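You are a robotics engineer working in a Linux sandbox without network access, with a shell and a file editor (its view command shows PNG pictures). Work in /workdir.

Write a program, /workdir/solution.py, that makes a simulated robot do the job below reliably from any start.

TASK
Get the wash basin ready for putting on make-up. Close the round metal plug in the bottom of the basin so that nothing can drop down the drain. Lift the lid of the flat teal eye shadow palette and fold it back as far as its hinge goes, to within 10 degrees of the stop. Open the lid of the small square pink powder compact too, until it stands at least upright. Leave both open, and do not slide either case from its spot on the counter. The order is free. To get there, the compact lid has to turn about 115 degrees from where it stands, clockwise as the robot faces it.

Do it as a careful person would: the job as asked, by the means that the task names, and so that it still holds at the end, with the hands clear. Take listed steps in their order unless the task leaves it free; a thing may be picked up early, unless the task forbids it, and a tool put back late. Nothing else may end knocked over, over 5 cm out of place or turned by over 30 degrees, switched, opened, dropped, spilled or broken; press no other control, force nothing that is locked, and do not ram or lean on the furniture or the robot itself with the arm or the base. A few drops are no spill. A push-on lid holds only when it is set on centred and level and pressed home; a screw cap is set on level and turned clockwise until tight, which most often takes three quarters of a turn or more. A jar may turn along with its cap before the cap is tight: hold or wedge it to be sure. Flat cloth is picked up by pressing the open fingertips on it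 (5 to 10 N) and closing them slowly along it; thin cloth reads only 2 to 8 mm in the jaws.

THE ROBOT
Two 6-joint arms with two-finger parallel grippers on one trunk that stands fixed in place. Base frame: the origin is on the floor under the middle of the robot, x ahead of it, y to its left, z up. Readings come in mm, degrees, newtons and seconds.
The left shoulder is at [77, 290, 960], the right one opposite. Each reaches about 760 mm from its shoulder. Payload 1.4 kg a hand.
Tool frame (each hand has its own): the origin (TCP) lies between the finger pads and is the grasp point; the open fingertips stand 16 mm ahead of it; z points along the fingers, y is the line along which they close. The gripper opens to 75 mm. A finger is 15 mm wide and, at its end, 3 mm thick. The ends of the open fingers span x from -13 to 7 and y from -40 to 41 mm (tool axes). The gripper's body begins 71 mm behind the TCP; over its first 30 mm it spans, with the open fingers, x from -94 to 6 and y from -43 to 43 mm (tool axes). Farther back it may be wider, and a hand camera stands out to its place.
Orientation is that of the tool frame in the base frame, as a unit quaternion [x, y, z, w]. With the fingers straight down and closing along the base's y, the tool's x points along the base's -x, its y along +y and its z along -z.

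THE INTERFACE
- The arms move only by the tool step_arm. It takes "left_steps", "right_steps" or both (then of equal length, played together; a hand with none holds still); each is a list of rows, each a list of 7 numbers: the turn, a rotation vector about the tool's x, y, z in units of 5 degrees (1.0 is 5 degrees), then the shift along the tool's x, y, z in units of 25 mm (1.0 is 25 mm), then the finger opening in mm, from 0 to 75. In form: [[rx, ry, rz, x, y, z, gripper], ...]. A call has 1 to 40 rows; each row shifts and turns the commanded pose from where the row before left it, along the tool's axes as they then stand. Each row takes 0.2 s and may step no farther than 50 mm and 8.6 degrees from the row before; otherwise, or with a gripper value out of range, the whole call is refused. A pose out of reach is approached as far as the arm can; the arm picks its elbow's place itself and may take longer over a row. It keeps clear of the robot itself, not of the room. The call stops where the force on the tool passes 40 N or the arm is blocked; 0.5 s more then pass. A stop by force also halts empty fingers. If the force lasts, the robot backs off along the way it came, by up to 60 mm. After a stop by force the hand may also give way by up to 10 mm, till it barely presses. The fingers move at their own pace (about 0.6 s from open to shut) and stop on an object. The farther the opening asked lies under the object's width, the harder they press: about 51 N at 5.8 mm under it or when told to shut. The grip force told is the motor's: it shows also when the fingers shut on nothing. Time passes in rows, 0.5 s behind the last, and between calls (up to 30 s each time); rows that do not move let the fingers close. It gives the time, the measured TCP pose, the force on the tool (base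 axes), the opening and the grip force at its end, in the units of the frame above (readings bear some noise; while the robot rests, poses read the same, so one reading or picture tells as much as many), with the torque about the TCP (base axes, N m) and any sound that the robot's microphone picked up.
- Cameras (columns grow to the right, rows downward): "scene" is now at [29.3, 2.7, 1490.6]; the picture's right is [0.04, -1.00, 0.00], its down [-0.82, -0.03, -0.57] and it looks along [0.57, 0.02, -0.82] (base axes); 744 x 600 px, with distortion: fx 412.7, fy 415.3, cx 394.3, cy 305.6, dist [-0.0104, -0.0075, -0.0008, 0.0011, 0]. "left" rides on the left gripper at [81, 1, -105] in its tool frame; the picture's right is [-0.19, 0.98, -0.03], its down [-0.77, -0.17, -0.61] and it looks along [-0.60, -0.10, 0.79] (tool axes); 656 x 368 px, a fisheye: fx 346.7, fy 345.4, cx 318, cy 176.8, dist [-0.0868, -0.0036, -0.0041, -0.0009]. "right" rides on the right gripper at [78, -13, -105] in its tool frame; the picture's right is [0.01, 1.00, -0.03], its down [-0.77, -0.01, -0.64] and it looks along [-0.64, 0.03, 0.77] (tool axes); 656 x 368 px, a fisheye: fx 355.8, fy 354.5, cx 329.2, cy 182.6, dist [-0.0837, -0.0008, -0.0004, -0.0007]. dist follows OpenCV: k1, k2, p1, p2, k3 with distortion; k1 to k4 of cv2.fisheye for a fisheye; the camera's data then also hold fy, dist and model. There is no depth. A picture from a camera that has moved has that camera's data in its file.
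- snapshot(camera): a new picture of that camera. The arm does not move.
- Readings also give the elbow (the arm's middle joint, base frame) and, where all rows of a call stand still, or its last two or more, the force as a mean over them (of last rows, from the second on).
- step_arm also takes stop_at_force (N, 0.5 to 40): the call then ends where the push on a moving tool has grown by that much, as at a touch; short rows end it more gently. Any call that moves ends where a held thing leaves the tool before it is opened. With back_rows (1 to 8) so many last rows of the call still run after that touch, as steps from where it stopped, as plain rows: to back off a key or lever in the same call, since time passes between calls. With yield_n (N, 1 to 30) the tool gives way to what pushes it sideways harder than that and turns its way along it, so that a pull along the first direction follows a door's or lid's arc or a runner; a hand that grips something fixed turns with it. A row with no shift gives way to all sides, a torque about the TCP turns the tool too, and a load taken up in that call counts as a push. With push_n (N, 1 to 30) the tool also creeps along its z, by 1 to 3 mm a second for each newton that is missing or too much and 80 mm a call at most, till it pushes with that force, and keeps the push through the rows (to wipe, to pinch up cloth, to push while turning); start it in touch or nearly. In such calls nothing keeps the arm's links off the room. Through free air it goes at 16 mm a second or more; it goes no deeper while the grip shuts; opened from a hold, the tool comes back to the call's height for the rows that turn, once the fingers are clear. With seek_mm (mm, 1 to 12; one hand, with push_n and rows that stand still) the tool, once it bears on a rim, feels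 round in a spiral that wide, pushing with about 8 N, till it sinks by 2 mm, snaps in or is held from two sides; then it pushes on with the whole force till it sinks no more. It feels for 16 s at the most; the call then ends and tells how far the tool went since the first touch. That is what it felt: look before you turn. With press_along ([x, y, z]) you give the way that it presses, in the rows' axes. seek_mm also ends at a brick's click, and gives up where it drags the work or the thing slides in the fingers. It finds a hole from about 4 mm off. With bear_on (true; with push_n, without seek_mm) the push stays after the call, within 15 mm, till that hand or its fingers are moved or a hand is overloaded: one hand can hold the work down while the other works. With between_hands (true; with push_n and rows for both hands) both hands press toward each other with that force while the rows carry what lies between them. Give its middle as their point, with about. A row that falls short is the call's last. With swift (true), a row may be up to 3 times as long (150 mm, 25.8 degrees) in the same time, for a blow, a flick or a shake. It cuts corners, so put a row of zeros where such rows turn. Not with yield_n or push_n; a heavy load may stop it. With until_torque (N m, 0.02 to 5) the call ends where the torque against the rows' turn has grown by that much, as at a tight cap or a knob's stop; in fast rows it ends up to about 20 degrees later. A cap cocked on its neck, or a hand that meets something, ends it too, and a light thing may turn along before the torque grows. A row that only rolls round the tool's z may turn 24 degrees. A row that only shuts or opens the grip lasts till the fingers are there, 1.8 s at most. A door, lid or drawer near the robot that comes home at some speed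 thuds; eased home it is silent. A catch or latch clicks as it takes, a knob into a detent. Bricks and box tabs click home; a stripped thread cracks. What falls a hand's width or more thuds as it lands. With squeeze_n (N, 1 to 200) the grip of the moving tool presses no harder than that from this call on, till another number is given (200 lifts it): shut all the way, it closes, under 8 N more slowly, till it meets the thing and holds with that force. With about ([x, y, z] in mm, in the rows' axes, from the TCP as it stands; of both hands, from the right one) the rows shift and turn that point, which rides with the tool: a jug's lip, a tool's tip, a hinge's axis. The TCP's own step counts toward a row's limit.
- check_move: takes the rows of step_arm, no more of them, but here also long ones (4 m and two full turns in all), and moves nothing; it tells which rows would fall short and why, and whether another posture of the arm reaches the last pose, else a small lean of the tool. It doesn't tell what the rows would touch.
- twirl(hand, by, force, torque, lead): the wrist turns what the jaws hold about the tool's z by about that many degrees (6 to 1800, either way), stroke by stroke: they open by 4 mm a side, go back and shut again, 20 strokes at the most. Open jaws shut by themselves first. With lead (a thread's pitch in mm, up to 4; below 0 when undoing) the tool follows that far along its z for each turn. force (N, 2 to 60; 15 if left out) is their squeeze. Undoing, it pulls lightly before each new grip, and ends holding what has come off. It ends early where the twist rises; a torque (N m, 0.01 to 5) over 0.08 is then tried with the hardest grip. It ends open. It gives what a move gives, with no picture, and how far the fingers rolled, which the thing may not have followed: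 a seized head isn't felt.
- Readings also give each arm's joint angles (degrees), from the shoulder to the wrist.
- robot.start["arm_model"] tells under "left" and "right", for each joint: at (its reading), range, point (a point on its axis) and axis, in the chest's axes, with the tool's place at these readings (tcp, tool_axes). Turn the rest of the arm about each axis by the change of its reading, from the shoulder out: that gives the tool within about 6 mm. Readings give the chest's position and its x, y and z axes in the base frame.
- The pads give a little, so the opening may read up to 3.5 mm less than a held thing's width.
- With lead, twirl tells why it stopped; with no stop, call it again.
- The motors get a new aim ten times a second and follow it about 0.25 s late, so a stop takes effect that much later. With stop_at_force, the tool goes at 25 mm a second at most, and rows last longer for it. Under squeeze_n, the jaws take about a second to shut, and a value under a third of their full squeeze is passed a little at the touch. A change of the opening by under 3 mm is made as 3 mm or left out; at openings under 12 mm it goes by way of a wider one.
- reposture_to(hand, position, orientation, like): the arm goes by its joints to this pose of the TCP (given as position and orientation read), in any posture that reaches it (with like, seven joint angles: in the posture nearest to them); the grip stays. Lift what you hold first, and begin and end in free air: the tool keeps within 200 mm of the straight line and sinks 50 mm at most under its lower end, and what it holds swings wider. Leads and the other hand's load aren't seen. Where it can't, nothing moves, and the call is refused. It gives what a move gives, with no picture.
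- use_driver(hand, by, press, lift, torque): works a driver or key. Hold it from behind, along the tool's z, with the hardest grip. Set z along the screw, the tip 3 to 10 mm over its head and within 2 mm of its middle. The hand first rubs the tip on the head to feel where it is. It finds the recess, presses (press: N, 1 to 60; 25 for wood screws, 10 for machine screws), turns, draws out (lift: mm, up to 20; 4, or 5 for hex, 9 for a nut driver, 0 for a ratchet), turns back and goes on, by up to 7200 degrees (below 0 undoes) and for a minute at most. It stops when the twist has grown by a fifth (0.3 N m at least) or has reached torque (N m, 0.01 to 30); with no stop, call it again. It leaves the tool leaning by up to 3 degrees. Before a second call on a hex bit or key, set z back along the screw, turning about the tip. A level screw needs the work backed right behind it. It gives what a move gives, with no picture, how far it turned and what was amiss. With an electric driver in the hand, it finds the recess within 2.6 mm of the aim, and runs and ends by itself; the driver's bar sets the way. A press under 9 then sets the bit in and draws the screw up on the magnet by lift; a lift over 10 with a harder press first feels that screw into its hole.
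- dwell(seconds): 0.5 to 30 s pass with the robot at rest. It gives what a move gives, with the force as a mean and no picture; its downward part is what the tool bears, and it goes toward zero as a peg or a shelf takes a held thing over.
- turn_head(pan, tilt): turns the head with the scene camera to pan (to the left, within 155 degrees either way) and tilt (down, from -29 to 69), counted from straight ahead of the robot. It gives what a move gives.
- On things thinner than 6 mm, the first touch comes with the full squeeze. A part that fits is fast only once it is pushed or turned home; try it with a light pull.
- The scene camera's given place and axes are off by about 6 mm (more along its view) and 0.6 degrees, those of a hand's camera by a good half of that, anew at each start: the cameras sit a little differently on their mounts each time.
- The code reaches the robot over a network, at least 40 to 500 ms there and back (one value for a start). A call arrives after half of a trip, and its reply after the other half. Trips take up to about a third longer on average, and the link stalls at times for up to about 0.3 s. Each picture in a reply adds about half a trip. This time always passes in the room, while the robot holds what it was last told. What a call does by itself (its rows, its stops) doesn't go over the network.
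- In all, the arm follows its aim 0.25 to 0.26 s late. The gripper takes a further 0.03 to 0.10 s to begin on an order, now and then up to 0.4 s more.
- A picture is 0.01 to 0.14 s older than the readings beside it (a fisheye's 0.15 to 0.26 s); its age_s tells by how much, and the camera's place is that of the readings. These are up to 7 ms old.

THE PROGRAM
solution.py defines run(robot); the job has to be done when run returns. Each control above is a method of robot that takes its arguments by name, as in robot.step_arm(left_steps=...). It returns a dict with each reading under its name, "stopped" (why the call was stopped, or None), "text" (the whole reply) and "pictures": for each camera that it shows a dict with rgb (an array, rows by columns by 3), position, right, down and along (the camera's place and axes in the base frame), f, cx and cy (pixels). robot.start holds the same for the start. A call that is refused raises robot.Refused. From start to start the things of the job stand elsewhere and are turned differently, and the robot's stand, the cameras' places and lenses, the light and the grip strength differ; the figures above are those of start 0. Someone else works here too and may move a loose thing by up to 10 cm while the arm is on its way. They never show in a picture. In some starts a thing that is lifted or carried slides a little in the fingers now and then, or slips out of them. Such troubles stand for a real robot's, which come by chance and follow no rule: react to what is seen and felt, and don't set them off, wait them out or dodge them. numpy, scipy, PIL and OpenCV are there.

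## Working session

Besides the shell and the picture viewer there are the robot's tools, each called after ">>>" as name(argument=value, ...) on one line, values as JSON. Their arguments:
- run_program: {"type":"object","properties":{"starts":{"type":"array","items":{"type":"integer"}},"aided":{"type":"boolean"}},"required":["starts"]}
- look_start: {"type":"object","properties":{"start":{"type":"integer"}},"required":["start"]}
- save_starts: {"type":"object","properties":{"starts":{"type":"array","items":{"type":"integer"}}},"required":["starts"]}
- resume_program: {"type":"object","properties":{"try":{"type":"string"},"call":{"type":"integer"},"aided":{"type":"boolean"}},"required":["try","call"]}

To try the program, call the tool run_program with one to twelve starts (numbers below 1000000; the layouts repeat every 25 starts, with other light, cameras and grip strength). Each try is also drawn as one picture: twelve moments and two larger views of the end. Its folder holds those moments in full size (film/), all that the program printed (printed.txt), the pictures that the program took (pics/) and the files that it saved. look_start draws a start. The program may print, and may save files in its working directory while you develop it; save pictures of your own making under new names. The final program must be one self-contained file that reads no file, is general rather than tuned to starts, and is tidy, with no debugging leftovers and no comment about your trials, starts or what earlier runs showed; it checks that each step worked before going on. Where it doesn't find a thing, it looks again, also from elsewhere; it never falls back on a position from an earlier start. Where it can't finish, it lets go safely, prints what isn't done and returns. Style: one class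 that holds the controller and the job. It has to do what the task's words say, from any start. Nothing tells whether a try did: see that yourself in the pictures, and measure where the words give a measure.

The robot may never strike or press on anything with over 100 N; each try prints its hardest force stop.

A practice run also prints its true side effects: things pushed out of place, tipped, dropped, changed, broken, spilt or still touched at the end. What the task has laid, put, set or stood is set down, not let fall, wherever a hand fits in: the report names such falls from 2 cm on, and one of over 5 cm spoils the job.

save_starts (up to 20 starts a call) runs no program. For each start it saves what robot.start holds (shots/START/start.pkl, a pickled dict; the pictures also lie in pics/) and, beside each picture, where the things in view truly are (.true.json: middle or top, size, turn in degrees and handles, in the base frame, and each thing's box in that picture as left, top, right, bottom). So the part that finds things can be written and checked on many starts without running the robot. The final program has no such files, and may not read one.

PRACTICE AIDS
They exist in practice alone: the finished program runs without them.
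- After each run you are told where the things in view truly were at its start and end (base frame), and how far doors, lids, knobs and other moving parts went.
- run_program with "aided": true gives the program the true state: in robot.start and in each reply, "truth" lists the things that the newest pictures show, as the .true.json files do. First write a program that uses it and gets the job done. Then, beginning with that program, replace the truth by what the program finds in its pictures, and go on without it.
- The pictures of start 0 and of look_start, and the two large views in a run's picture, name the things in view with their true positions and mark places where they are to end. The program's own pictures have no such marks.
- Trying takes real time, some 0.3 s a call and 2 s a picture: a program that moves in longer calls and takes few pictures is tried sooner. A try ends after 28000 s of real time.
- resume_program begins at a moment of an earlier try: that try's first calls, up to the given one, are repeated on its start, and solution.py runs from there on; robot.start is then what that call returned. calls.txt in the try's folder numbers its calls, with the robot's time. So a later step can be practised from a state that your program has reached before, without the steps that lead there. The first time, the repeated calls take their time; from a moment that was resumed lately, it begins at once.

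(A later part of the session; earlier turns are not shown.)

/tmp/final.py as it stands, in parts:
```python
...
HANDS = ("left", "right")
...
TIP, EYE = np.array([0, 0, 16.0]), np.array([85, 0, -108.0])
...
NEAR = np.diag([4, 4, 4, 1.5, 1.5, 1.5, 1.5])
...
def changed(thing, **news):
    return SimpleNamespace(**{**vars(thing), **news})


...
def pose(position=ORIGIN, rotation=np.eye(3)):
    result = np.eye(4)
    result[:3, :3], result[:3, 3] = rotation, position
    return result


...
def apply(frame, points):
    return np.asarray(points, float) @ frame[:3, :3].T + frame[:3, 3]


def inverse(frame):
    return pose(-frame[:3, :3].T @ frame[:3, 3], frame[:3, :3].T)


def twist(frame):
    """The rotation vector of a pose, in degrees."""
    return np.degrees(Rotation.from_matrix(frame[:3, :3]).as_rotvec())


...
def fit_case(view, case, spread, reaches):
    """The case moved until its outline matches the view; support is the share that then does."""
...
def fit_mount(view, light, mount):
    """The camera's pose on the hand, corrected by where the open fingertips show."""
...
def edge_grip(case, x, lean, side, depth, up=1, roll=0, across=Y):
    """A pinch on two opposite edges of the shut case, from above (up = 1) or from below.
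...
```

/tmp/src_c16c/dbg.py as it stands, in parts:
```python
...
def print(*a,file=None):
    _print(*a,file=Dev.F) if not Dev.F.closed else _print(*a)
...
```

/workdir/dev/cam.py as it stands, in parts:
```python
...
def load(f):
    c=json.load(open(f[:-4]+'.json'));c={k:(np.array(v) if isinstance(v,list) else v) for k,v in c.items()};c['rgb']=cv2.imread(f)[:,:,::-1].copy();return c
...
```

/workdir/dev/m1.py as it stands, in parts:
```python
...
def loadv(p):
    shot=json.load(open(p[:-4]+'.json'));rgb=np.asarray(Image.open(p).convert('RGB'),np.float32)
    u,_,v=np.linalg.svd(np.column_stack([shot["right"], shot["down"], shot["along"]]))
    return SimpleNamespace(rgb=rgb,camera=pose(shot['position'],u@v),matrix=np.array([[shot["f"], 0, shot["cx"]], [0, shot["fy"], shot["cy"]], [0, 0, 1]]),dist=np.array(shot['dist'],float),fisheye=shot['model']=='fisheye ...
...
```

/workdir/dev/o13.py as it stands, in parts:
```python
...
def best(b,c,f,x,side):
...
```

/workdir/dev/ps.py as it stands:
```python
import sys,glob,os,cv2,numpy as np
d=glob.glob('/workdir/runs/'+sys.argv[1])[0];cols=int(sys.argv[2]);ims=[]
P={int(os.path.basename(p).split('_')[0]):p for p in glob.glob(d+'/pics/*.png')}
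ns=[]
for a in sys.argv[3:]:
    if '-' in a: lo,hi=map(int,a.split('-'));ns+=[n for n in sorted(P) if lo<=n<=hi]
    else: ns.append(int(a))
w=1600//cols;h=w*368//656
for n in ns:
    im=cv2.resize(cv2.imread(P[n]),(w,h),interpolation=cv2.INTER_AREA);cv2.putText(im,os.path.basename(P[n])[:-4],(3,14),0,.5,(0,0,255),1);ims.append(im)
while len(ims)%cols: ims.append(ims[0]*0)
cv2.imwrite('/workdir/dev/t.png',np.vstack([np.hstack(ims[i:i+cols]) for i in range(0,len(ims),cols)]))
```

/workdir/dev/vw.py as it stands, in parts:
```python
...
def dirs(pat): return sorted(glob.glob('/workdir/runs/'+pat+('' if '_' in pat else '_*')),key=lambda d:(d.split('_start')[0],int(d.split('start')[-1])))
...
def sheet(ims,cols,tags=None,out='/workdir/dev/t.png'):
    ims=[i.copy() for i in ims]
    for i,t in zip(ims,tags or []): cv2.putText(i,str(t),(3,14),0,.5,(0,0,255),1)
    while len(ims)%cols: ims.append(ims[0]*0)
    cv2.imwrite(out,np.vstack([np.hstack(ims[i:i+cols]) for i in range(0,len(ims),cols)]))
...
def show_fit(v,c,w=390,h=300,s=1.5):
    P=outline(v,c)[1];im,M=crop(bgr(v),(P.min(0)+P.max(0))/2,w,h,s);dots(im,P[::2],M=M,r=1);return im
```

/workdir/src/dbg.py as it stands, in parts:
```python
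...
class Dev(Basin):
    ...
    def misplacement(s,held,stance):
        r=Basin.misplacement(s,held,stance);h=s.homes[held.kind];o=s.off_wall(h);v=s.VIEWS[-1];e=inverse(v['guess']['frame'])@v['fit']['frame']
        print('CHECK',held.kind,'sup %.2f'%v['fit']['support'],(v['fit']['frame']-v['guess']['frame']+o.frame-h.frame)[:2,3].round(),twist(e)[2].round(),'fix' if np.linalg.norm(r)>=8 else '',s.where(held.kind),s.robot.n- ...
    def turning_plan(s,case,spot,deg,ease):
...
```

```bash
cd /workdir; ls runs | tail -5; dev/tr 114; dev/tr 114_start300 all | head -120
```

```text
112_start310
112_start311
114_start300
114_start303
114_start304
== runs/114_start300 386 683.5 s step_arm
ROOM [ -6.3 -13.2   3. ] -0.3
PRESS right 7 aim [ 585.8 -120.5  688.9] level 687
DROP 16.0
SETTING (0, 15, 1) 119 24
120 TEXT stopped in row 7 (left hand): the held thing left the tool; the commanded pose is now the measured one
Trying again, as the compact has slipped from a hand.
140 TEXT stopped in row 8 (left hand): the held thing left the tool; the commanded pose is now the measured one
Trying again, as the compact has slipped from a hand.
160 TEXT stopped in row 7 (left hand): the held thing left the tool; the commanded pose is now the measured one
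Trying again, as the compact has slipped from a hand.
182 TEXT stopped in row 8 (left hand): the held thing left the tool; the commanded pose is now the measured one
Trying again, as the compact has slipped from a hand.
202 TEXT stopped in row 8 (left hand): the held thing left the tool; the commanded pose is now the measured one
Trying again, as the compact has slipped from a hand.
225 TEXT stopped in row 9 (left hand): the held thing left the tool; the commanded pose is now the measured one
DOWN compact 0
Trying again: opening the compact, as the compact has slipped from a hand.
SETTING (0, 15, 1) 119 24
Trying again, as the right hand has missed the compact.
Trying again, as the right hand has missed the compact.
Trying again, as the right hand has missed the compact.
== runs/114_start303 386 710.6 s step_arm
ROOM [-17.3   3.2   8. ] -0.1
NOREACH right [721.3 -34.8 712.1] [ 55.4  14.8 -81.9] [ 18.9 112.  -23.1  56.2  92.2  93.2] ['press_down', 'press_down', 'settle']
Trying again: closing the plug, as a pose is out of reach.
NOREACH right [721.9 -34.2 712.1] [ 55.4  14.8 -81.9] [ 18.9 112.2 -23.6  56.4  92.2  93.2] ['press_down', 'press_down', 'settle']
Trying again: closing the plug, as a pose is out of reach.
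NOREACH right [721.8 -34.8 712.1] [ 55.4  14.8 -81.9] [ 18.9 112.2 -23.4  56.3  92.2  93.2] ['press_down', 'press_down', 'settle']
Not done: closing the plug, as a pose is out of reach.
SETTING (0, 60, -1) 103 13
DOWN compact 103
SEEN compact lid 106 [ 1. -3.] -0.0 true 105 off [ 1. -3.  0.] yaw 0
AT [0. 0.] 0.0 true -0 off [0. 0. 0.] yaw 0
  PLAN 89 cost 113 [-19.  35.] to [24.  1.] 15.0
AT [0. 0.] 0.0 true -0 off [0. 0. 0.] yaw 0
  PLAN -44 cost 35 [-36. -35.] to [-14.  -4.] -15.0
AT [-15.  -3.] -9.0 true -0 off [-15.  -2.   1.] yaw -10
  PLAN -29.0 cost 28 [19. 35.] to [ 8. -0.] -24.0
AT [ 7. -4.] -22.0 true -0 off [ 7. -3.  1.] yaw -23
  PLAN -19.0 cost 11 [-51. -34.] to [-8.  3.] -41.0
SETTING (np.float64(-25.973722336782895), 15, 1) 53 -22
== runs/114_start304 347 655.5 s step_arm
ROOM [-0.5 13.  -7. ] 0.0
PRESS left 7 aim [587.6  -7.4 700.6] level 702
DROP 15.5
SETTING (0, 5, 1) 119 24
DOWN compact 119
SEEN compact lid 113 [-0. -0.] -1.0 true 115 off [-0.  0.  0.] yaw -1
AT [0. 0.] 0.0 true -0 off [0. 0. 0.] yaw 0
  PLAN 14 cost 13 [-56.  38.] to [ -5. -10.] 14.0
AT [0. 0.] 0.0 true -0 off [0. 0. 0.] yaw 0
  PLAN -89 cost 50 [21. 38.] to [ -9. -20.] -15.0
SETTING (0, 15, -1) 119 24
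DOWN palette 119
SEEN palette lid 117 [ 3. -0.] 1.0 true 115 off [ 3. -2.  0.] yaw -0
== runs/114_start300 386 683.5 s step_arm
ROOM [ -6.3 -13.2   3. ] -0.3
MARK plug 17 11.3
PRESS right 7 aim [ 585.8 -120.5  688.9] level 687
DROP 16.0
MARK compact 38 60.9
41 r sup 0.98 k1.080 L0 [66.1 -0.7 88.4] y [ 5 57  1] 75.0 -0.0
43 r sup 0.94 k1.080 L0 [61.8 24.2 91.1] y [-8 56 -9] 75.0 -0.0
TAKE compact left [0.  0.  8.7] [  0.    7.  -99.8] score 23.0
47 l sup 1.00 k1.080 L0 [ 8.1 -3.6 90.4] y [56  4 10] 75.0 -0.0
49 l sup 1.00 k1.080 L0 [-10.3 -11.8  76.4] y [56 -1 10] 75.0 -0.0
51 l sup 0.99 k1.080 L0 [-6.  -7.3 54. ] y [56  0 10] 75.0 -0.0
55 l sup 0.99 k1.080 L0 [-1.4 -0.2 40. ] y [56  0 11] 75.0 -0.0
59 l sup 0.97 k1.080 L0 [-1.7 -1.4 16.5] y [56  1 11] 75.0 -0.0
63 l sup 0.93 k1.080 L0 [ 4.2 -1.8 18.8] y [56 -1 11] 75.0 -0.0
67 l sup 0.93 k1.080 L0 [ 4.  -3.1 10. ] y [57  0  1] 75.0 -0.0
71 l sup 0.98 k1.080 L0 [ 0.7 -1.4  7.5] y [57  0  0] 75.0 -0.0
74 l sup 0.93 k1.068 L0 [-0.3 -0.1  8.7] y [57  0  0] 63.4 0.0
MARK up76 76 125.8
SETTING (0, 15, 1) 119 24
78 l sup 0.89 k1.068 L0 [-0.3 -0.3  8.9] y [57  0 -1] 63.4 0.0
80 l sup 0.93 k1.068 L0 [-0.2 -0.6  9.3] y [57  0  0] 63.4 0.0
TAKE compact right [-18.   -0.    5.7] [-55.9   1.   82.9] score 20.0
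82 r sup 0.88 k1.068 L0 [-21.2  -1.6 -66.1] y [ 1 57 -4] 75.0 0.0
84 r sup 0.89 k1.068 L0 [ -4.6  -2.6 -47.7] y [ 0 57 -2] 75.0 0.0
86 r sup 0.83 k1.068 L0 [-12.7   0.9 -33.8] y [ 0 57  5] 75.0 0.0
88 r sup 0.78 k1.068 L0 [-16.2   1.4 -18.9] y [ 0 57  1] 75.0 0.0
91 r sup 0.74 k1.068 L0 [-16.9  -1.9   7.8] y [-1 57 -6] 75.0 0.0
94 r sup 0.67 k1.068 L0 [-16.8   0.9   8. ] y [-1 57 -8] 59.7 -0.0
97 r sup 0.72 k1.068 L0 [-16.6   0.8   9.4] y [ -2  56 -11] 59.7 -0.0
100 r sup 0.78 k1.068 L0 [-16.7   0.7   9.1] y [-1 57 -9] 59.7 -0.0
TAKE compact left [ 0.   1.7 14.2] [-29.2  -3.3 -95.6] score 28.0
102 l sup 0.98 k1.068 L0 [22.7 -1.7 77.6] y [-1 57  1] 75.0 -0.0
104 l sup 0.96 k1.068 L0 [ 0.6  1.5 69.7] y [ 0 57 -2] 75.0 -0.0
106 l sup 0.99 k1.068 L0 [ 1.9  1.2 53.9] y [ 0 57 -3] 75.0 -0.0
108 l sup 0.98 k1.068 L0 [ 1.9  2.3 37.5] y [ 0 57 -2] 75.0 -0.0
112 l sup 0.95 k1.068 L0 [-1.3 -1.4 13.9] y [-1 57 -2] 75.0 -0.0
116 l sup 0.91 k1.068 L0 [ 1.3  1.6 14.5] y [ 0 57 -2] 75.0 -0.0
119 l sup 0.89 k1.068 L0 [ 1.3  1.7 14.4] y [ 1 57 -3] 60.8 -0.0
120 TEXT stopped in row 7 (left hand): the held thing left the tool; the commanded pose is now the measured one
Trying again, as the compact has slipped from a hand.
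123 r sup 0.82 k1.068 L0 [-16.9   0.9   9.4] y [ -1  56 -11] 59.5 -0.0
126 r sup 0.75 k1.068 L0 [-16.8   0.5   8.6] y [-1 57 -8] 59.5 -0.0
TAKE compact left [ 0.   1.7 14.2] [-29.2  -3.3 -95.6] score 30.0
128 l sup 0.88 k1.068 L0 [28.4  8.5 80.5] y [ 0 57 -2] 75.0 -0.0
130 l sup 0.96 k1.068 L0 [ 3.   0.1 71.7] y [ 0 57  0] 75.0 -0.0
132 l sup 0.94 k1.068 L0 [-0.5  2.1 53.1] y [ 0 57 -1] 75.0 -0.0
134 l sup 0.93 k1.068 L0 [-1.8  0.8 36.8] y [ 0 57 -2] 75.0 -0.0
136 l sup 0.94 k1.068 L0 [-0.7 -0.1 14.1] y [ 0 57 -2] 75.0 -0.0
139 l sup 0.93 k1.068 L0 [-0.9  1.8 14.2] y [ 1 57 -3] 61.0 -0.0
140 TEXT stopped in row 8 (left hand): the held thing left the tool; the commanded pose is now the measured one
Trying again, as the compact has slipped from a hand.
143 r sup 0.85 k1.068 L0 [-16.8   1.    9.3] y [-1 57 -9] 59.4 -0.0
146 r sup 0.82 k1.068 L0 [-16.7   0.7   8.6] y [-1 57 -8] 59.4 -0.0
TAKE compact left [ 0.   1.7 14.2] [-29.2  -3.3 -95.6] score 31.0
148 l sup 0.94 k1.068 L0 [26.7 10.2 81.3] y [ 0 57 -1] 75.0 -0.0
150 l sup 0.93 k1.068 L0 [ 1.9 -0.6 71.2] y [ 0 57 -1] 75.0 -0.0
152 l sup 0.96 k1.068 L0 [ 1.   1.5 53. ] y [ 0 57 -1] 75.0 -0.0
154 l sup 0.96 k1.068 L0 [-0.   1.5 36.1] y [ 0 57 -3] 75.0 -0.0
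156 l sup 0.91 k1.068 L0 [ 1.2  0.9 14.9] y [ 1 57 -2] 75.0 -0.0
159 l sup 0.92 k1.068 L0 [ 1.1  1.8 15. ] y [ 1 57 -2] 60.8 -0.0
160 TEXT stopped in row 7 (left hand): the held thing left the tool; the commanded pose is now the measured one
Trying again, as the compact has slipped from a hand.
163 r sup 0.81 k1.068 L0 [-16.8   0.9   9.5] y [  0  56 -10] 59.4 -0.0
166 r sup 0.82 k1.068 L0 [-16.7   0.7   8.5] y [ 0 57 -8] 59.4 -0.0
TAKE compact left [ 0.   1.7 14.2] [-29.2  -3.3 -95.6] score 30.0
168 l sup 0.94 k1.068 L0 [26.4  0.5 81.5] y [ 0 57  4] 74.6 -0.0
170 l sup 0.93 k1.068 L0 [ 1.   3.1 70.6] y [ 0 57 -4] 74.6 -0.0
172 l sup 0.97 k1.068 L0 [ 3.6  4.  53.9] y [ 1 57 -3] 74.6 -0.0
174 l sup 0.97 k1.068 L0 [ 0.7 -0.9 37.4] y [ 0 57  0] 74.6 -0.0
178 l sup 0.97 k1.068 L0 [-1.   0.3 12.7] y [ 0 57 -3] 74.6 -0.0
181 l sup 0.94 k1.068 L0 [ 0.3  1.7 13.4] y [ 0 57 -4] 61.0 -0.0
182 TEXT stopped in row 8 (left hand): the held thing left the tool; the commanded pose is now the measured one
Trying again, as the compact has slipped from a hand.
185 r sup 0.77 k1.068 L0 [-16.8   0.9  10.1] y [  0  56 -10] 59.4 -0.0
188 r sup 0.72 k1.068 L0 [-16.7   0.8   9.1] y [-1 57 -9] 59.4 -0.0
TAKE compact left [ 0.   1.7 14.2] [-29.2  -3.3 -95.6] score 29.0
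190 l sup 0.98 k1.068 L0 [24.7  6.4 80.6] y [ 0 57  1] 74.6 -0.0
192 l sup 0.90 k1.068 L0 [ 0.8  1.6 71.6] y [ 0 57 -1] 74.6 -0.0
194 l sup 0.91 k1.068 L0 [ 2.1  0.3 52.9] y [ 1 57  0] 74.6 -0.0
196 l sup 0.91 k1.068 L0 [ 0.   2.4 36.7] y [ 0 57 -3] 74.6 -0.0
198 l sup 0.93 k1.068 L0 [ 1.4 -0.5 14.6] y [ 0 57 -3] 74.6 -0.0
201 l sup 0.94 k1.068 L0 [ 1.3  1.8 14.6] y [ 1 57 -2] 60.8 -0.0
202 TEXT stopped in row 8 (left hand): the held thing left the tool; the commanded pose is now the measured one
Trying again, as the compact has slipped from a hand.
205 r sup 0.72 k1.068 L0 [-16.9   0.7   9.5] y [ -1  56 -10] 59.2 -0.0
208 r sup 0.74 k1.068 L0 [-16.7   0.6   8.8] y [-1 57 -8] 59.2 -0.0
TAKE compact left [ 0.   1.7 14.2] [-29.2  -3.3 -95.6] score 29.0
210 l sup 0.97 k1.068 L0 [25.   0.2 80.7] y [-1 57  1] 74.9 -0.0
212 l sup 0.97 k1.068 L0 [ 2.8  0.4 72.1] y [ 0 57 -1] 74.9 -0.0
214 l sup 0.98 k1.068 L0 [-1.8  0.6 52.3] y [-1 57 -1] 74.9 -0.0
217 l sup 0.97 k1.068 L0 [-1.9 -0.  37.4] y [ 0 57 -2] 74.9 -0.0
221 l sup 0.98 k1.068 L0 [-0.8 -0.4 14. ] y [ 0 57 -2] 74.9 -0.0
224 l sup 0.93 k1.068 L0 [-0.9  1.7 14.2] y [ 0 57 -3] 61.0 -0.0
225 TEXT stopped in row 9 (left hand): the held thing left the tool; the commanded pose is now the measured one
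MARK down228 228 394.2
230 r sup 0.61 k1.068 L0 [-16.7   0.5   9.2] y [-1 57 -7] 59.0 -0.0
DOWN compact 0
Trying again: opening the compact, as the compact has slipped from a hand.
MARK compact 238 421.2
241 r sup 1.00 k1.080 L0 [14.4 64.8 88.8] y [ 55 -17   0] 75.0 -0.0
TAKE compact left [0.  0.  8.7] [  0.   -7.  -99.8] score 23.0
245 l sup 0.71 k1.080 L0 [-40.4  22.8 107.7] y [56  5 10] 74.9 -0.0
247 l sup 0.70 k1.080 L0 [-6.9  9.3 76.8] y [56  0 11] 74.9 -0.0
249 l sup 0.68 k1.080 L0 [-5.4  4.7 49.5] y [56  0 11] 74.9 -0.0
251 l sup 0.67 k1.080 L0 [-0.4  2.  37.2] y [56  0 11] 74.9 -0.0
255 l sup 0.67 k1.080 L0 [-0.4  4.3 21.8] y [56  0 11] 74.9 -0.0
259 l sup 0.66 k1.080 L0 [-0.2  4.7 21.5] y [56  0 10] 75.0 -0.0
263 l sup 0.63 k1.080 L0 [ 5.4  2.7 12.4] y [57  0  0] 74.4 -0.0
267 l sup 0.69 k1.080 L0 [ 5.6 -8.  12.4] y [57  0 -2] 74.6 -0.0
271 l sup 0.70 k1.080 L0 [ 5.4 -4.3 12.8] y [57  2  0] 74.9 -0.0
274 l sup 0.67 k1.033 L0 [ 2.1 -7.7  7.6] y [57  1  0] 61.1 -0.0
MARK up276 276 490.8
SETTING (0, 15, 1) 119 24
278 l sup 0.68 k1.033 L0 [ 2.1 -7.6  8. ] y [57  1  0] 61.1 -0.0
280 l sup 0.56 k1.033 L0 [ 1.8 -7.   9.1] y [57  1  0] 61.1 -0.0
TAKE compact right [-18.   -0.    5.4] [55.9  1.  82.9] score 32.0
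282 r sup 0.58 k1.033 L0 [ -7.6  -8.2 -47.6] y [ 1 57 -1] 75.0 -0.0
284 r sup 0.55 k1.033 L0 [-26.9   2.1 -50.4] y [ 0 57 -2] 75.0 -0.0
286 r sup 0.59 k1.033 L0 [-19.4   1.4 -34.5] y [-1 57 -1] 75.0 -0.0
```

```bash
cd /workdir; ls runs/112_start304/pics/*.png | tail -22 | xargs -n1 basename | tr '\n' ' '; N=$(ls runs/112_start304/pics/*.png | tail -20 | xargs -n1 basename | cut -d_ -f1 | tr '\n' ' '); python dev/ps.py 112_start304 5 $N; dev/tr 114_start304 all | sed -n '/TAKE palette/,$p' | head -70
```

```text
167_left.png 172_scene.png 176_scene.png 179_scene.png 181_left.png 183_scene.png 186_left.png 188_left.png 190_left.png 194_left.png 196_left.png 211_scene.png 213_left.png 215_left.png 217_left.png 221_left.png 224_left.png 227_left.png 231_left.png 236_scene.png 238_left.png 240_scene.png TAKE palette left [-30.   -0.3  15.6] [ 74.3   0.  -66.9] score 16.0
175 l sup 0.97 k1.080 L0 [-108.4    4.8   67.8] y [-1 56 11] 74.9 -0.0
177 l sup 0.98 k1.080 L0 [-95.1 -11.8  65.3] y [ 0 56 11] 74.9 -0.0
179 l sup 0.97 k1.080 L0 [-56.7 -10.1  56.3] y [ 0 56 11] 74.9 -0.0
181 l sup 0.89 k1.080 L0 [-29.4  -7.4  40.6] y [ 0 56 11] 74.9 -0.0
183 l sup 0.53 k1.080 L0 [-27.2  -7.9  23.7] y [ 1 56 11] 74.9 -0.0
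187 l sup 0.45 k1.080 L0 [-30.1  -2.6  21.7] y [ 1 56 11] 74.9 -0.0
191 l sup 0.47 k1.080 L0 [-28.7  -1.5  21.6] y [ 0 57  6] 74.9 -0.0
195 l sup 0.48 k1.080 L0 [-28.4  -0.5  22.6] y [-1 57  5] 74.9 -0.0
199 l sup 0.52 k1.080 L0 [-29.7  -0.7  18. ] y [ 1 57  1] 74.9 -0.0
203 l sup 0.51 k1.080 L0 [-31.6  -0.6  17.4] y [ 0 57  1] 74.9 -0.0
207 l sup 0.50 k1.080 L0 [-31.   -0.6  18.1] y [ 1 57  1] 74.9 -0.0
210 l sup 0.67 k1.070 L0 [-43.   -3.7  23.7] y [ 1 57  1] 74.2 0.0
MARK up212 212 408.9
SETTING (0, 15, -1) 119 24
214 l sup 0.75 k1.070 L0 [-41.2  -2.7  23.5] y [ 1 57  0] 74.2 0.0
216 l sup 0.78 k1.070 L0 [-40.2  -2.1  22.9] y [ 0 57  0] 74.2 -0.0
TAKE palette right [-18.    0.    5.9] [55.9  0.  82.9] score 32.0
218 r sup 0.93 k1.070 L0 [-10.1 -28.8 -75.6] y [  4  55 -14] 74.9 -0.0
220 r sup 0.98 k1.070 L0 [ -2.4  -5.3 -50.2] y [ 1 57 -8] 74.9 -0.0
222 r sup 0.95 k1.070 L0 [ -7.   -7.9 -33.8] y [  0  56 -11] 74.9 -0.0
225 r sup 0.95 k1.070 L0 [-16.3 -12.2 -20.5] y [  0  56 -13] 74.9 -0.0
228 r sup 0.98 k1.070 L0 [-18.6  -6.  -18.6] y [ 0 57 -9] 74.9 -0.0
232 r sup 0.88 k1.070 L0 [-19.   -7.5  -3.7] y [ 0 57 -9] 74.9 -0.0
236 r sup 0.89 k1.070 L0 [-20.2  -4.5  -1. ] y [  1  56 -10] 74.9 -0.0
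240 r sup 0.90 k1.070 L0 [-17.7  -0.9  -2.2] y [ 0 57 -6] 74.9 -0.0
244 r sup 0.91 k1.070 L0 [-18.4  -0.1  -0.9] y [ 0 57 -3] 74.9 -0.0
248 r sup 0.90 k1.070 L0 [-19.1  -0.    1.7] y [ 0 57 -1] 74.9 -0.0
252 r sup 0.88 k1.070 L0 [-20.   -0.    3.5] y [ 0 57 -1] 74.9 -0.0
255 r sup 0.87 k1.070 L0 [-20.4   0.    5.5] y [ 0 57  0] 74.9 -0.0
258 r sup 0.88 k1.070 L0 [-20.5  -0.    5.7] y [ 0 57 -1] 74.2 -0.0
261 r sup 0.87 k1.070 L0 [-20.7  -0.1   6.1] y [ 0 57 -2] 74.2 0.0
264 r sup 0.78 k1.070 L0 [-21.   -0.1   5. ] y [ 0 57 -2] 74.2 -0.0
TAKE palette left [22.   0.  14.5] [ 55.9   0.  -82.9] score 30.0
266 l sup 0.97 k1.070 L0 [-82.9 -12.5  77.4] y [-4 56 13] 74.9 -0.0
268 l sup 0.97 k1.070 L0 [-62.8 -14.4  69.2] y [ 0 56 10] 74.9 -0.0
270 l sup 0.93 k1.070 L0 [-19.  -10.1  51.5] y [ 0 56 10] 74.9 -0.0
273 l sup 0.86 k1.070 L0 [22.  -7.6 39.4] y [ 0 56 11] 74.9 -0.0
276 l sup 0.44 k1.070 L0 [22.4 -7.9 22.7] y [ 0 56 11] 74.9 -0.0
279 l sup 0.47 k1.070 L0 [23.3 -0.6 22.1] y [-1 56 12] 74.9 -0.0
283 l sup 0.47 k1.070 L0 [23.4  0.2 21.2] y [ 1 57  6] 74.9 -0.0
287 l sup 0.49 k1.070 L0 [21.6  0.3 21.6] y [-2 57  4] 74.9 -0.0
291 l sup 0.47 k1.070 L0 [20.8  0.3 17.4] y [ 0 57  2] 74.9 -0.0
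293 l sup 0.44 k1.070 L0 [19.9  0.4 16.7] y [-1 57  0] 74.9 -0.0
297 l sup 0.47 k1.070 L0 [20.3  0.6 17. ] y [-2 57  0] 74.9 -0.0
299 l sup 0.45 k1.070 L0 [20.   1.  15.8] y [-3 57  0] 75.2 -0.0
302 l sup 0.47 k1.070 L0 [20.3  0.8 15.7] y [-3 57  0] 74.5 0.0
308 r sup 0.76 k1.070 L60 [-21.2   0.2   6. ] y [ 0 57  0] 74.2 71.8
311 r sup 0.78 k1.070 L60 [-19.8  -0.6   3.2] y [ 0 57  0] 74.2 71.7
TAKE palette left [  0.  -15.8  57.9] [ 25.9 -48.3 -83.7] score 22.0
313 l sup 0.56 k1.070 L71 [-78.7  22.1 123.9] y [ -4  49 -29] 74.9 71.6
316 l sup 0.76 k1.070 L71 [-84.5  -3.5 124.5] y [ -1  55 -17] 40.0 71.5
318 l sup 0.74 k1.070 L72 [-64.6  -9.2 112.1] y [ -1  55 -17] 40.0 71.5
320 l sup 0.68 k1.070 L71 [-41.3 -14.4  94.8] y [  0  54 -18] 40.0 71.5
323 l sup 0.51 k1.070 L71 [-19.7 -20.2  75.5] y [  0  54 -18] 40.0 71.4
325 l sup 0.39 k1.070 L71 [  1.1 -24.6  61.8] y [ -1  54 -18] 40.0 71.4
328 l sup 0.40 k1.070 L72 [  1.  -25.6  61.6] y [  0  55 -18] 5.8 71.7
MARK down332 332 623.9
334 l sup 0.52 k1.070 L116 [  1.2 -64.1  55.7] y [ 0 51 26] 5.8 115.0
340 s sup 0.21 k1.080 L117 [-3.  -2.6  0. ] y [ 0 57  0] False 115.0
CHECK palette sup 0.21 [4. 1.] -0.0  true 115 off [ 2. -3.  0.] yaw -0 0
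DOWN palette 119
345 s sup 0.61 k1.080 L117 [-3.  -1.6  0. ] y [ 1 57  0] False 115.0
SEEN palette lid 117 [ 3. -0.] 1.0 true 115 off [ 3. -2.  0.] yaw -0
```

View /workdir/dev/t.png

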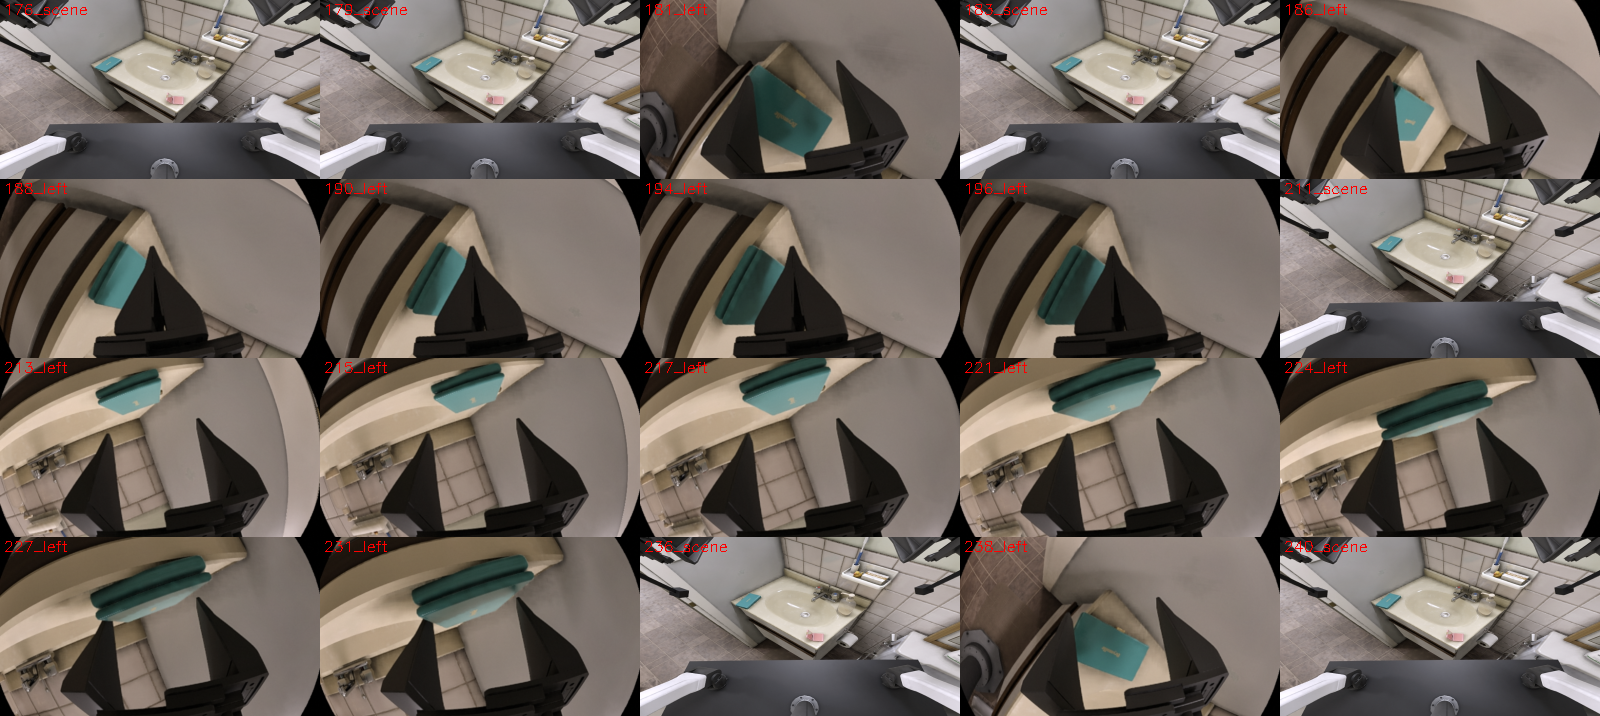

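```bash
cd /workdir; python - <<'E'
import json,glob,pickle
for n in (0,100,200,300):
  for f in glob.glob(f'shots/{n}/pics/*.true.json'):
    d=json.load(open(f)); d=d if isinstance(d,list) else d.get('things',d)
    for t in d:
        if 'compact' in t['name'] or 'palette' in t['name']: print(n,f[-16:],{k:v for k,v in t.items() if k in('name','size','pivot','handles')})
E
python - <<'E'
import glob,os
d='/workdir/runs/112_start300'
P=[os.path.basename(p)[:-4] for p in sorted(glob.glob(d+'/pics/*.png'))][3:]
S=[l.split() for l in open(d+'/calls.txt') if 'snapshot' in l]
print(len(P),len(S))
print([(p,s[0]) for p,s in zip(P,S) if 245<int(p.split('_')[0])<460])
E
python dev/ps.py 112_start300 3 247 250 253 280 285 319 357 360 402
```

```text
0 _scene.true.json {'name': 'compact lid', 'handles': [[714.0, 133.0, 813.0]], 'pivot': [747.0, 69.0, 812.0]}
0 _scene.true.json {'name': 'compact lid', 'handles': [[324.0, -109.0, 814.0]], 'pivot': [318.0, -48.0, 810.0]}
0 _scene.true.json {'name': 'powder compact', 'size': [64.0, 59.0, 12.0]}
0 _right.true.json {'name': 'compact lid', 'handles': [[714.0, 133.0, 813.0]], 'pivot': [747.0, 69.0, 812.0]}
0 _right.true.json {'name': 'compact lid', 'handles': [[324.0, -109.0, 814.0]], 'pivot': [318.0, -48.0, 810.0]}
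0 _right.true.json {'name': 'powder compact', 'size': [64.0, 59.0, 12.0]}
0 0_left.true.json {'name': 'compact lid', 'handles': [[714.0, 133.0, 813.0]], 'pivot': [747.0, 69.0, 812.0]}
0 0_left.true.json {'name': 'compact lid', 'handles': [[324.0, -109.0, 814.0]], 'pivot': [318.0, -48.0, 810.0]}
0 0_left.true.json {'name': 'powder compact', 'size': [64.0, 59.0, 12.0]}
300 _scene.true.json {'name': 'compact lid', 'handles': [[714.0, 133.0, 813.0]], 'pivot': [747.0, 69.0, 812.0]}
300 _scene.true.json {'name': 'compact lid', 'handles': [[324.0, -109.0, 814.0]], 'pivot': [318.0, -48.0, 810.0]}
300 _scene.true.json {'name': 'powder compact', 'size': [64.0, 59.0, 12.0]}
300 _right.true.json {'name': 'compact lid', 'handles': [[714.0, 133.0, 813.0]], 'pivot': [747.0, 69.0, 812.0]}
300 _right.true.json {'name': 'compact lid', 'handles': [[324.0, -109.0, 814.0]], 'pivot': [318.0, -48.0, 810.0]}
300 _right.true.json {'name': 'powder compact', 'size': [64.0, 59.0, 12.0]}
300 0_left.true.json {'name': 'compact lid', 'handles': [[714.0, 133.0, 813.0]], 'pivot': [747.0, 69.0, 812.0]}
300 0_left.true.json {'name': 'compact lid', 'handles': [[324.0, -109.0, 814.0]], 'pivot': [318.0, -48.0, 810.0]}
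300 0_left.true.json {'name': 'powder compact', 'size': [64.0, 59.0, 12.0]}
282 282
[('247_right', '213'), ('250_right', '216'), ('253_right', '219'), ('258_right', '223'), ('260_right', '225'), ('262_left', '227'), ('265_left', '230'), ('268_left', '232'), ('270_left', '234'), ('272_left', '236'), ('276_left', '240'), ('280_left', '244'), ('285_left', '248'), ('289_right', '252'), ('292_right', '255'), ('294_left', '257'), ('298_left', '260'), ('300_left', '262'), ('303_left', '265'), ('306_left', '268'), ('310_left', '272'), ('314_left', '276'), ('319_left', '280'), ('323_right', '284'), ('326_right', '287'), ('329_left', '289'), ('332_left', '292'), ('334_left', '294'), ('336_left', '296'), ('340_left', '300'), ('344_left', '304'), ('349_left', '308'), ('353_left', '312'), ('357_left', '316'), ('360_left', '319'), ('363_left', '322'), ('366_left', '325'), ('369_right', '327'), ('371_right', '329'), ('373_right', '331'), ('377_right', '335'), ('381_right', '339'), ('385_right', '343'), ('390_right', '347'), ('394_right', '351'), ('398_right', '355'), ('402_right', '359'), ('406_right', '363'), ('410_right', '367'), ('415_right', '371'), ('418_right', '374'), ('422_right', '378'), ('426_right', '382'), ('430_right', '386'), ('434_right', '390'), ('439_right', '394'), ('443_right', '398'), ('447_right', '402'), ('451_right', '406'), ('454_left', '409'), ('457_left', '412')]
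```

View /workdir/dev/t.png

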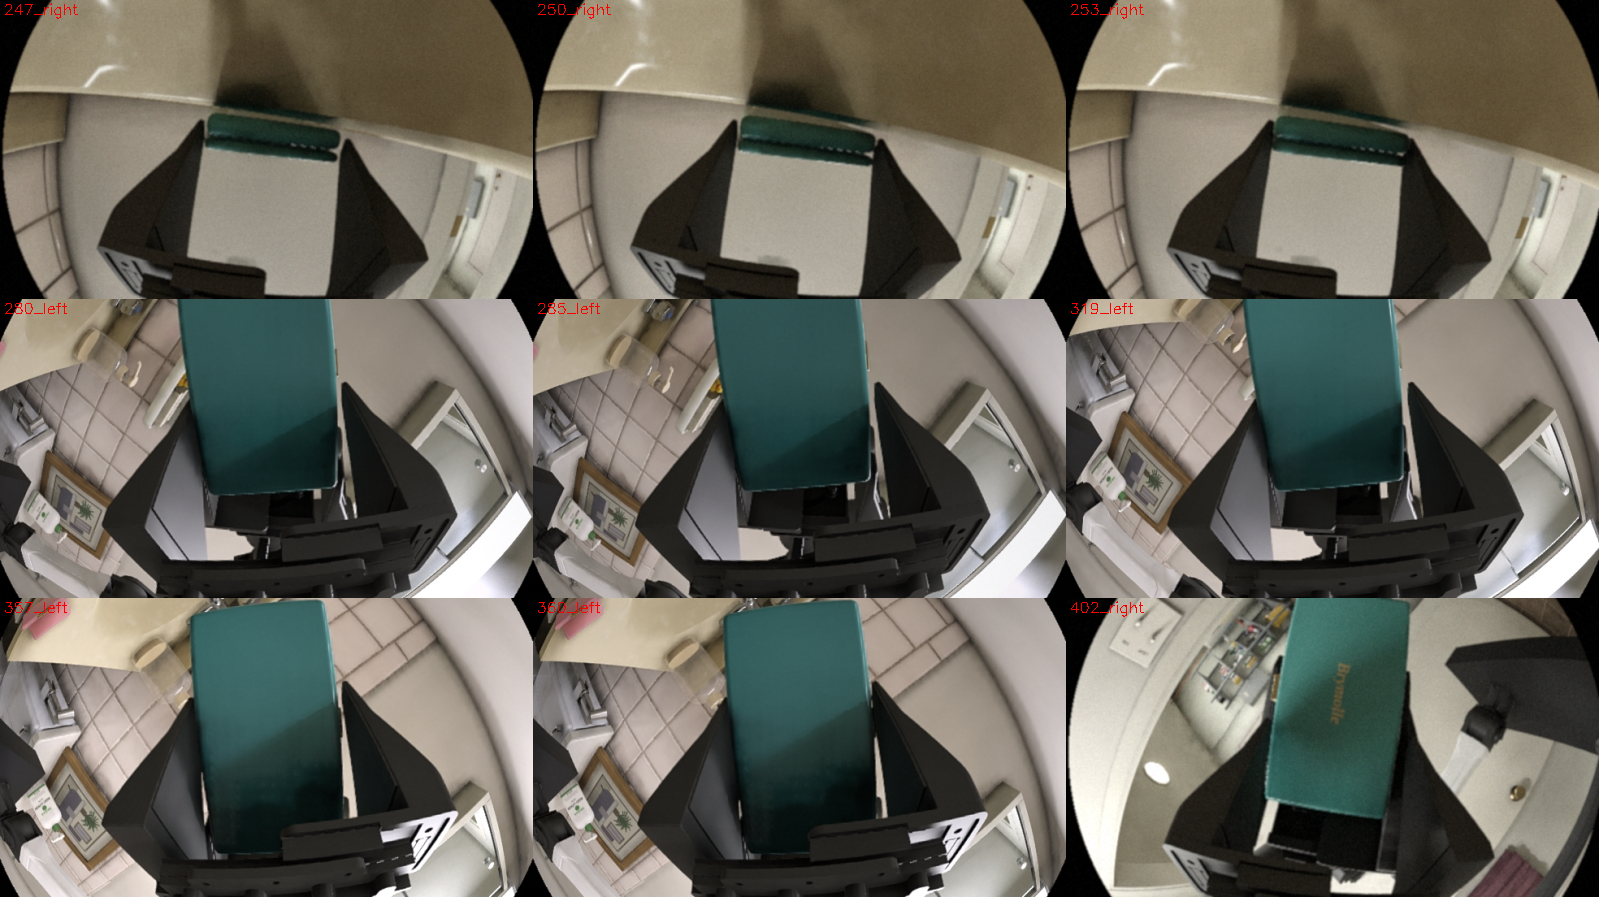

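```bash
cd /workdir; head -7 dev/m1.py > dev/m0.py; cat >> dev/m0.py <<'E'
def mounts(d):
    n=d.split('start')[-1];st=pickle.load(open(f'/workdir/shots/{n}/start.pkl','rb'));out={}
    for h in HANDS:
        tool=pose(st[h+'_position'],Rotation.from_quat(st[h+'_orientation']).as_matrix())
        mount=inverse(tool)@loadv(d+f'/pics/000_{h}.png').camera
        W=[loadv(p) for p in sorted(glob.glob(d+f'/pics/*_{h}.png'))[1:6]]
        out[h]=mount,fit_mount(W[-1],np.percentile([w.rgb.max(-1) for w in W],75,axis=0),mount)
    return out
E
cat > dev/m2.py <<'E'
exec(open('/workdir/dev/m0.py').read())
d=dirs('112_start300')[0];M=mounts(d)
for h in HANDS: print(h,M[h][1][:3,3],twist(M[h][1]),(M[h][1][:3,:3].T*100).round())
ims=[];tags=[]
for name,up,x0 in (('250_right',1,0),('253_right',1,0),('260_right',1,0),('272_left',-1,0),('276_left',-1,0),('280_left',-1,0),('285_left',-1,0),('319_left',-1,0),('357_left',-1,0),('360_left',-1,0),('385_right',1,0),('402_right',1,0)):
    h=name.split('_')[1];v=loadv(d+f'/pics/{name}.png');v.camera=M[h][1]
    c=SimpleNamespace(kind='palette',scale=1.0,lid=0,frame=np.eye(4));best=None
    for x,lean in product((-40,-20,20,40),(-50,-34,-17,17,34,50)):
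        g=edge_grip(c,x,lean,1,8,up);c2=changed(c,frame=inverse(g.frame))
        f=fit_case(v,c2,NEAR*2,(12,6))
        if best is None or f.miss<best.miss: best=f
    f=fit_case(v,best,NEAR*2,(12,6,4,3));f=fit_case(v,f,NEAR*2,(6,4,3));T=inverse(f.frame)
    print(name,'sup %.2f'%f.support,apply(T,TIP),'y',np.degrees(T[:3,1]),'z',T[:3,2]*100)
    ims.append(show_fit(v,f,400,400,1.4));tags.append(name)
sheet(ims,4,tags)
E
python dev/m2.py
```

```text
left [  78.5    5.3 -110.6] [-32.5 -34.6  92.2] [[-12.  99.  -2.]
 [-73. -10. -67.]
 [-67.  -6.  74.]]
right [  83.5  -10.9 -103.8] [-30.6 -28.5  78.2] [[ 14.  99.   2.]
 [-77.  12. -62.]
 [-62.   7.  78.]]
250_right sup 0.63 [22.9  0.8  7.6] y [  8.1 -56.7   0.4] z [-76.2 -11.3 -63.8]
253_right sup 0.61 [23.9  0.6  7.7] y [  8.6 -56.6   0.2] z [-76.  -11.7 -63.9]
260_right sup 0.88 [63.   0.5  7.5] y [  9.7 -56.5   0.5] z [-77.9 -13.9 -61.1]
272_left sup 0.68 [-27.3  -4.2  -0.2] y [ 0.1 57.3 -1.9] z [28.2  3.2 95.9]
276_left sup 0.71 [-34.9   3.    4.1] y [ 0.1 57.2  3.8] z [26.2 -6.5 96.3]
280_left sup 0.93 [-15.3   2.3  13.1] y [ 1.3 57.3  1.2] z [28.  -2.6 96. ]
285_left sup 0.92 [-18.5   2.4  11.7] y [ 0.4 57.3  0.4] z [31.8 -0.9 94.8]
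319_left sup 0.92 [-18.7   2.5  12. ] y [ 0.3 57.3  0.1] z [31.1 -0.3 95. ]
357_left sup 0.62 [-29.8   1.7  10.2] y [ 1.2 57.3 -1.5] z [54.5  1.  83.8]
360_left sup 0.63 [16.2  1.2 11.2] y [ 0.7 57.3  0.4] z [57.3 -1.3 81.9]
385_right sup 0.68 [-20.9  -7.2  19. ] y [ -1.5 -56.5  -9.6] z [ 59.1  11.9 -79.8]
402_right sup 0.67 [-31.   -2.3  20.4] y [  0.2 -57.3  -0.1] z [ 55.7   0.3 -83. ]
```

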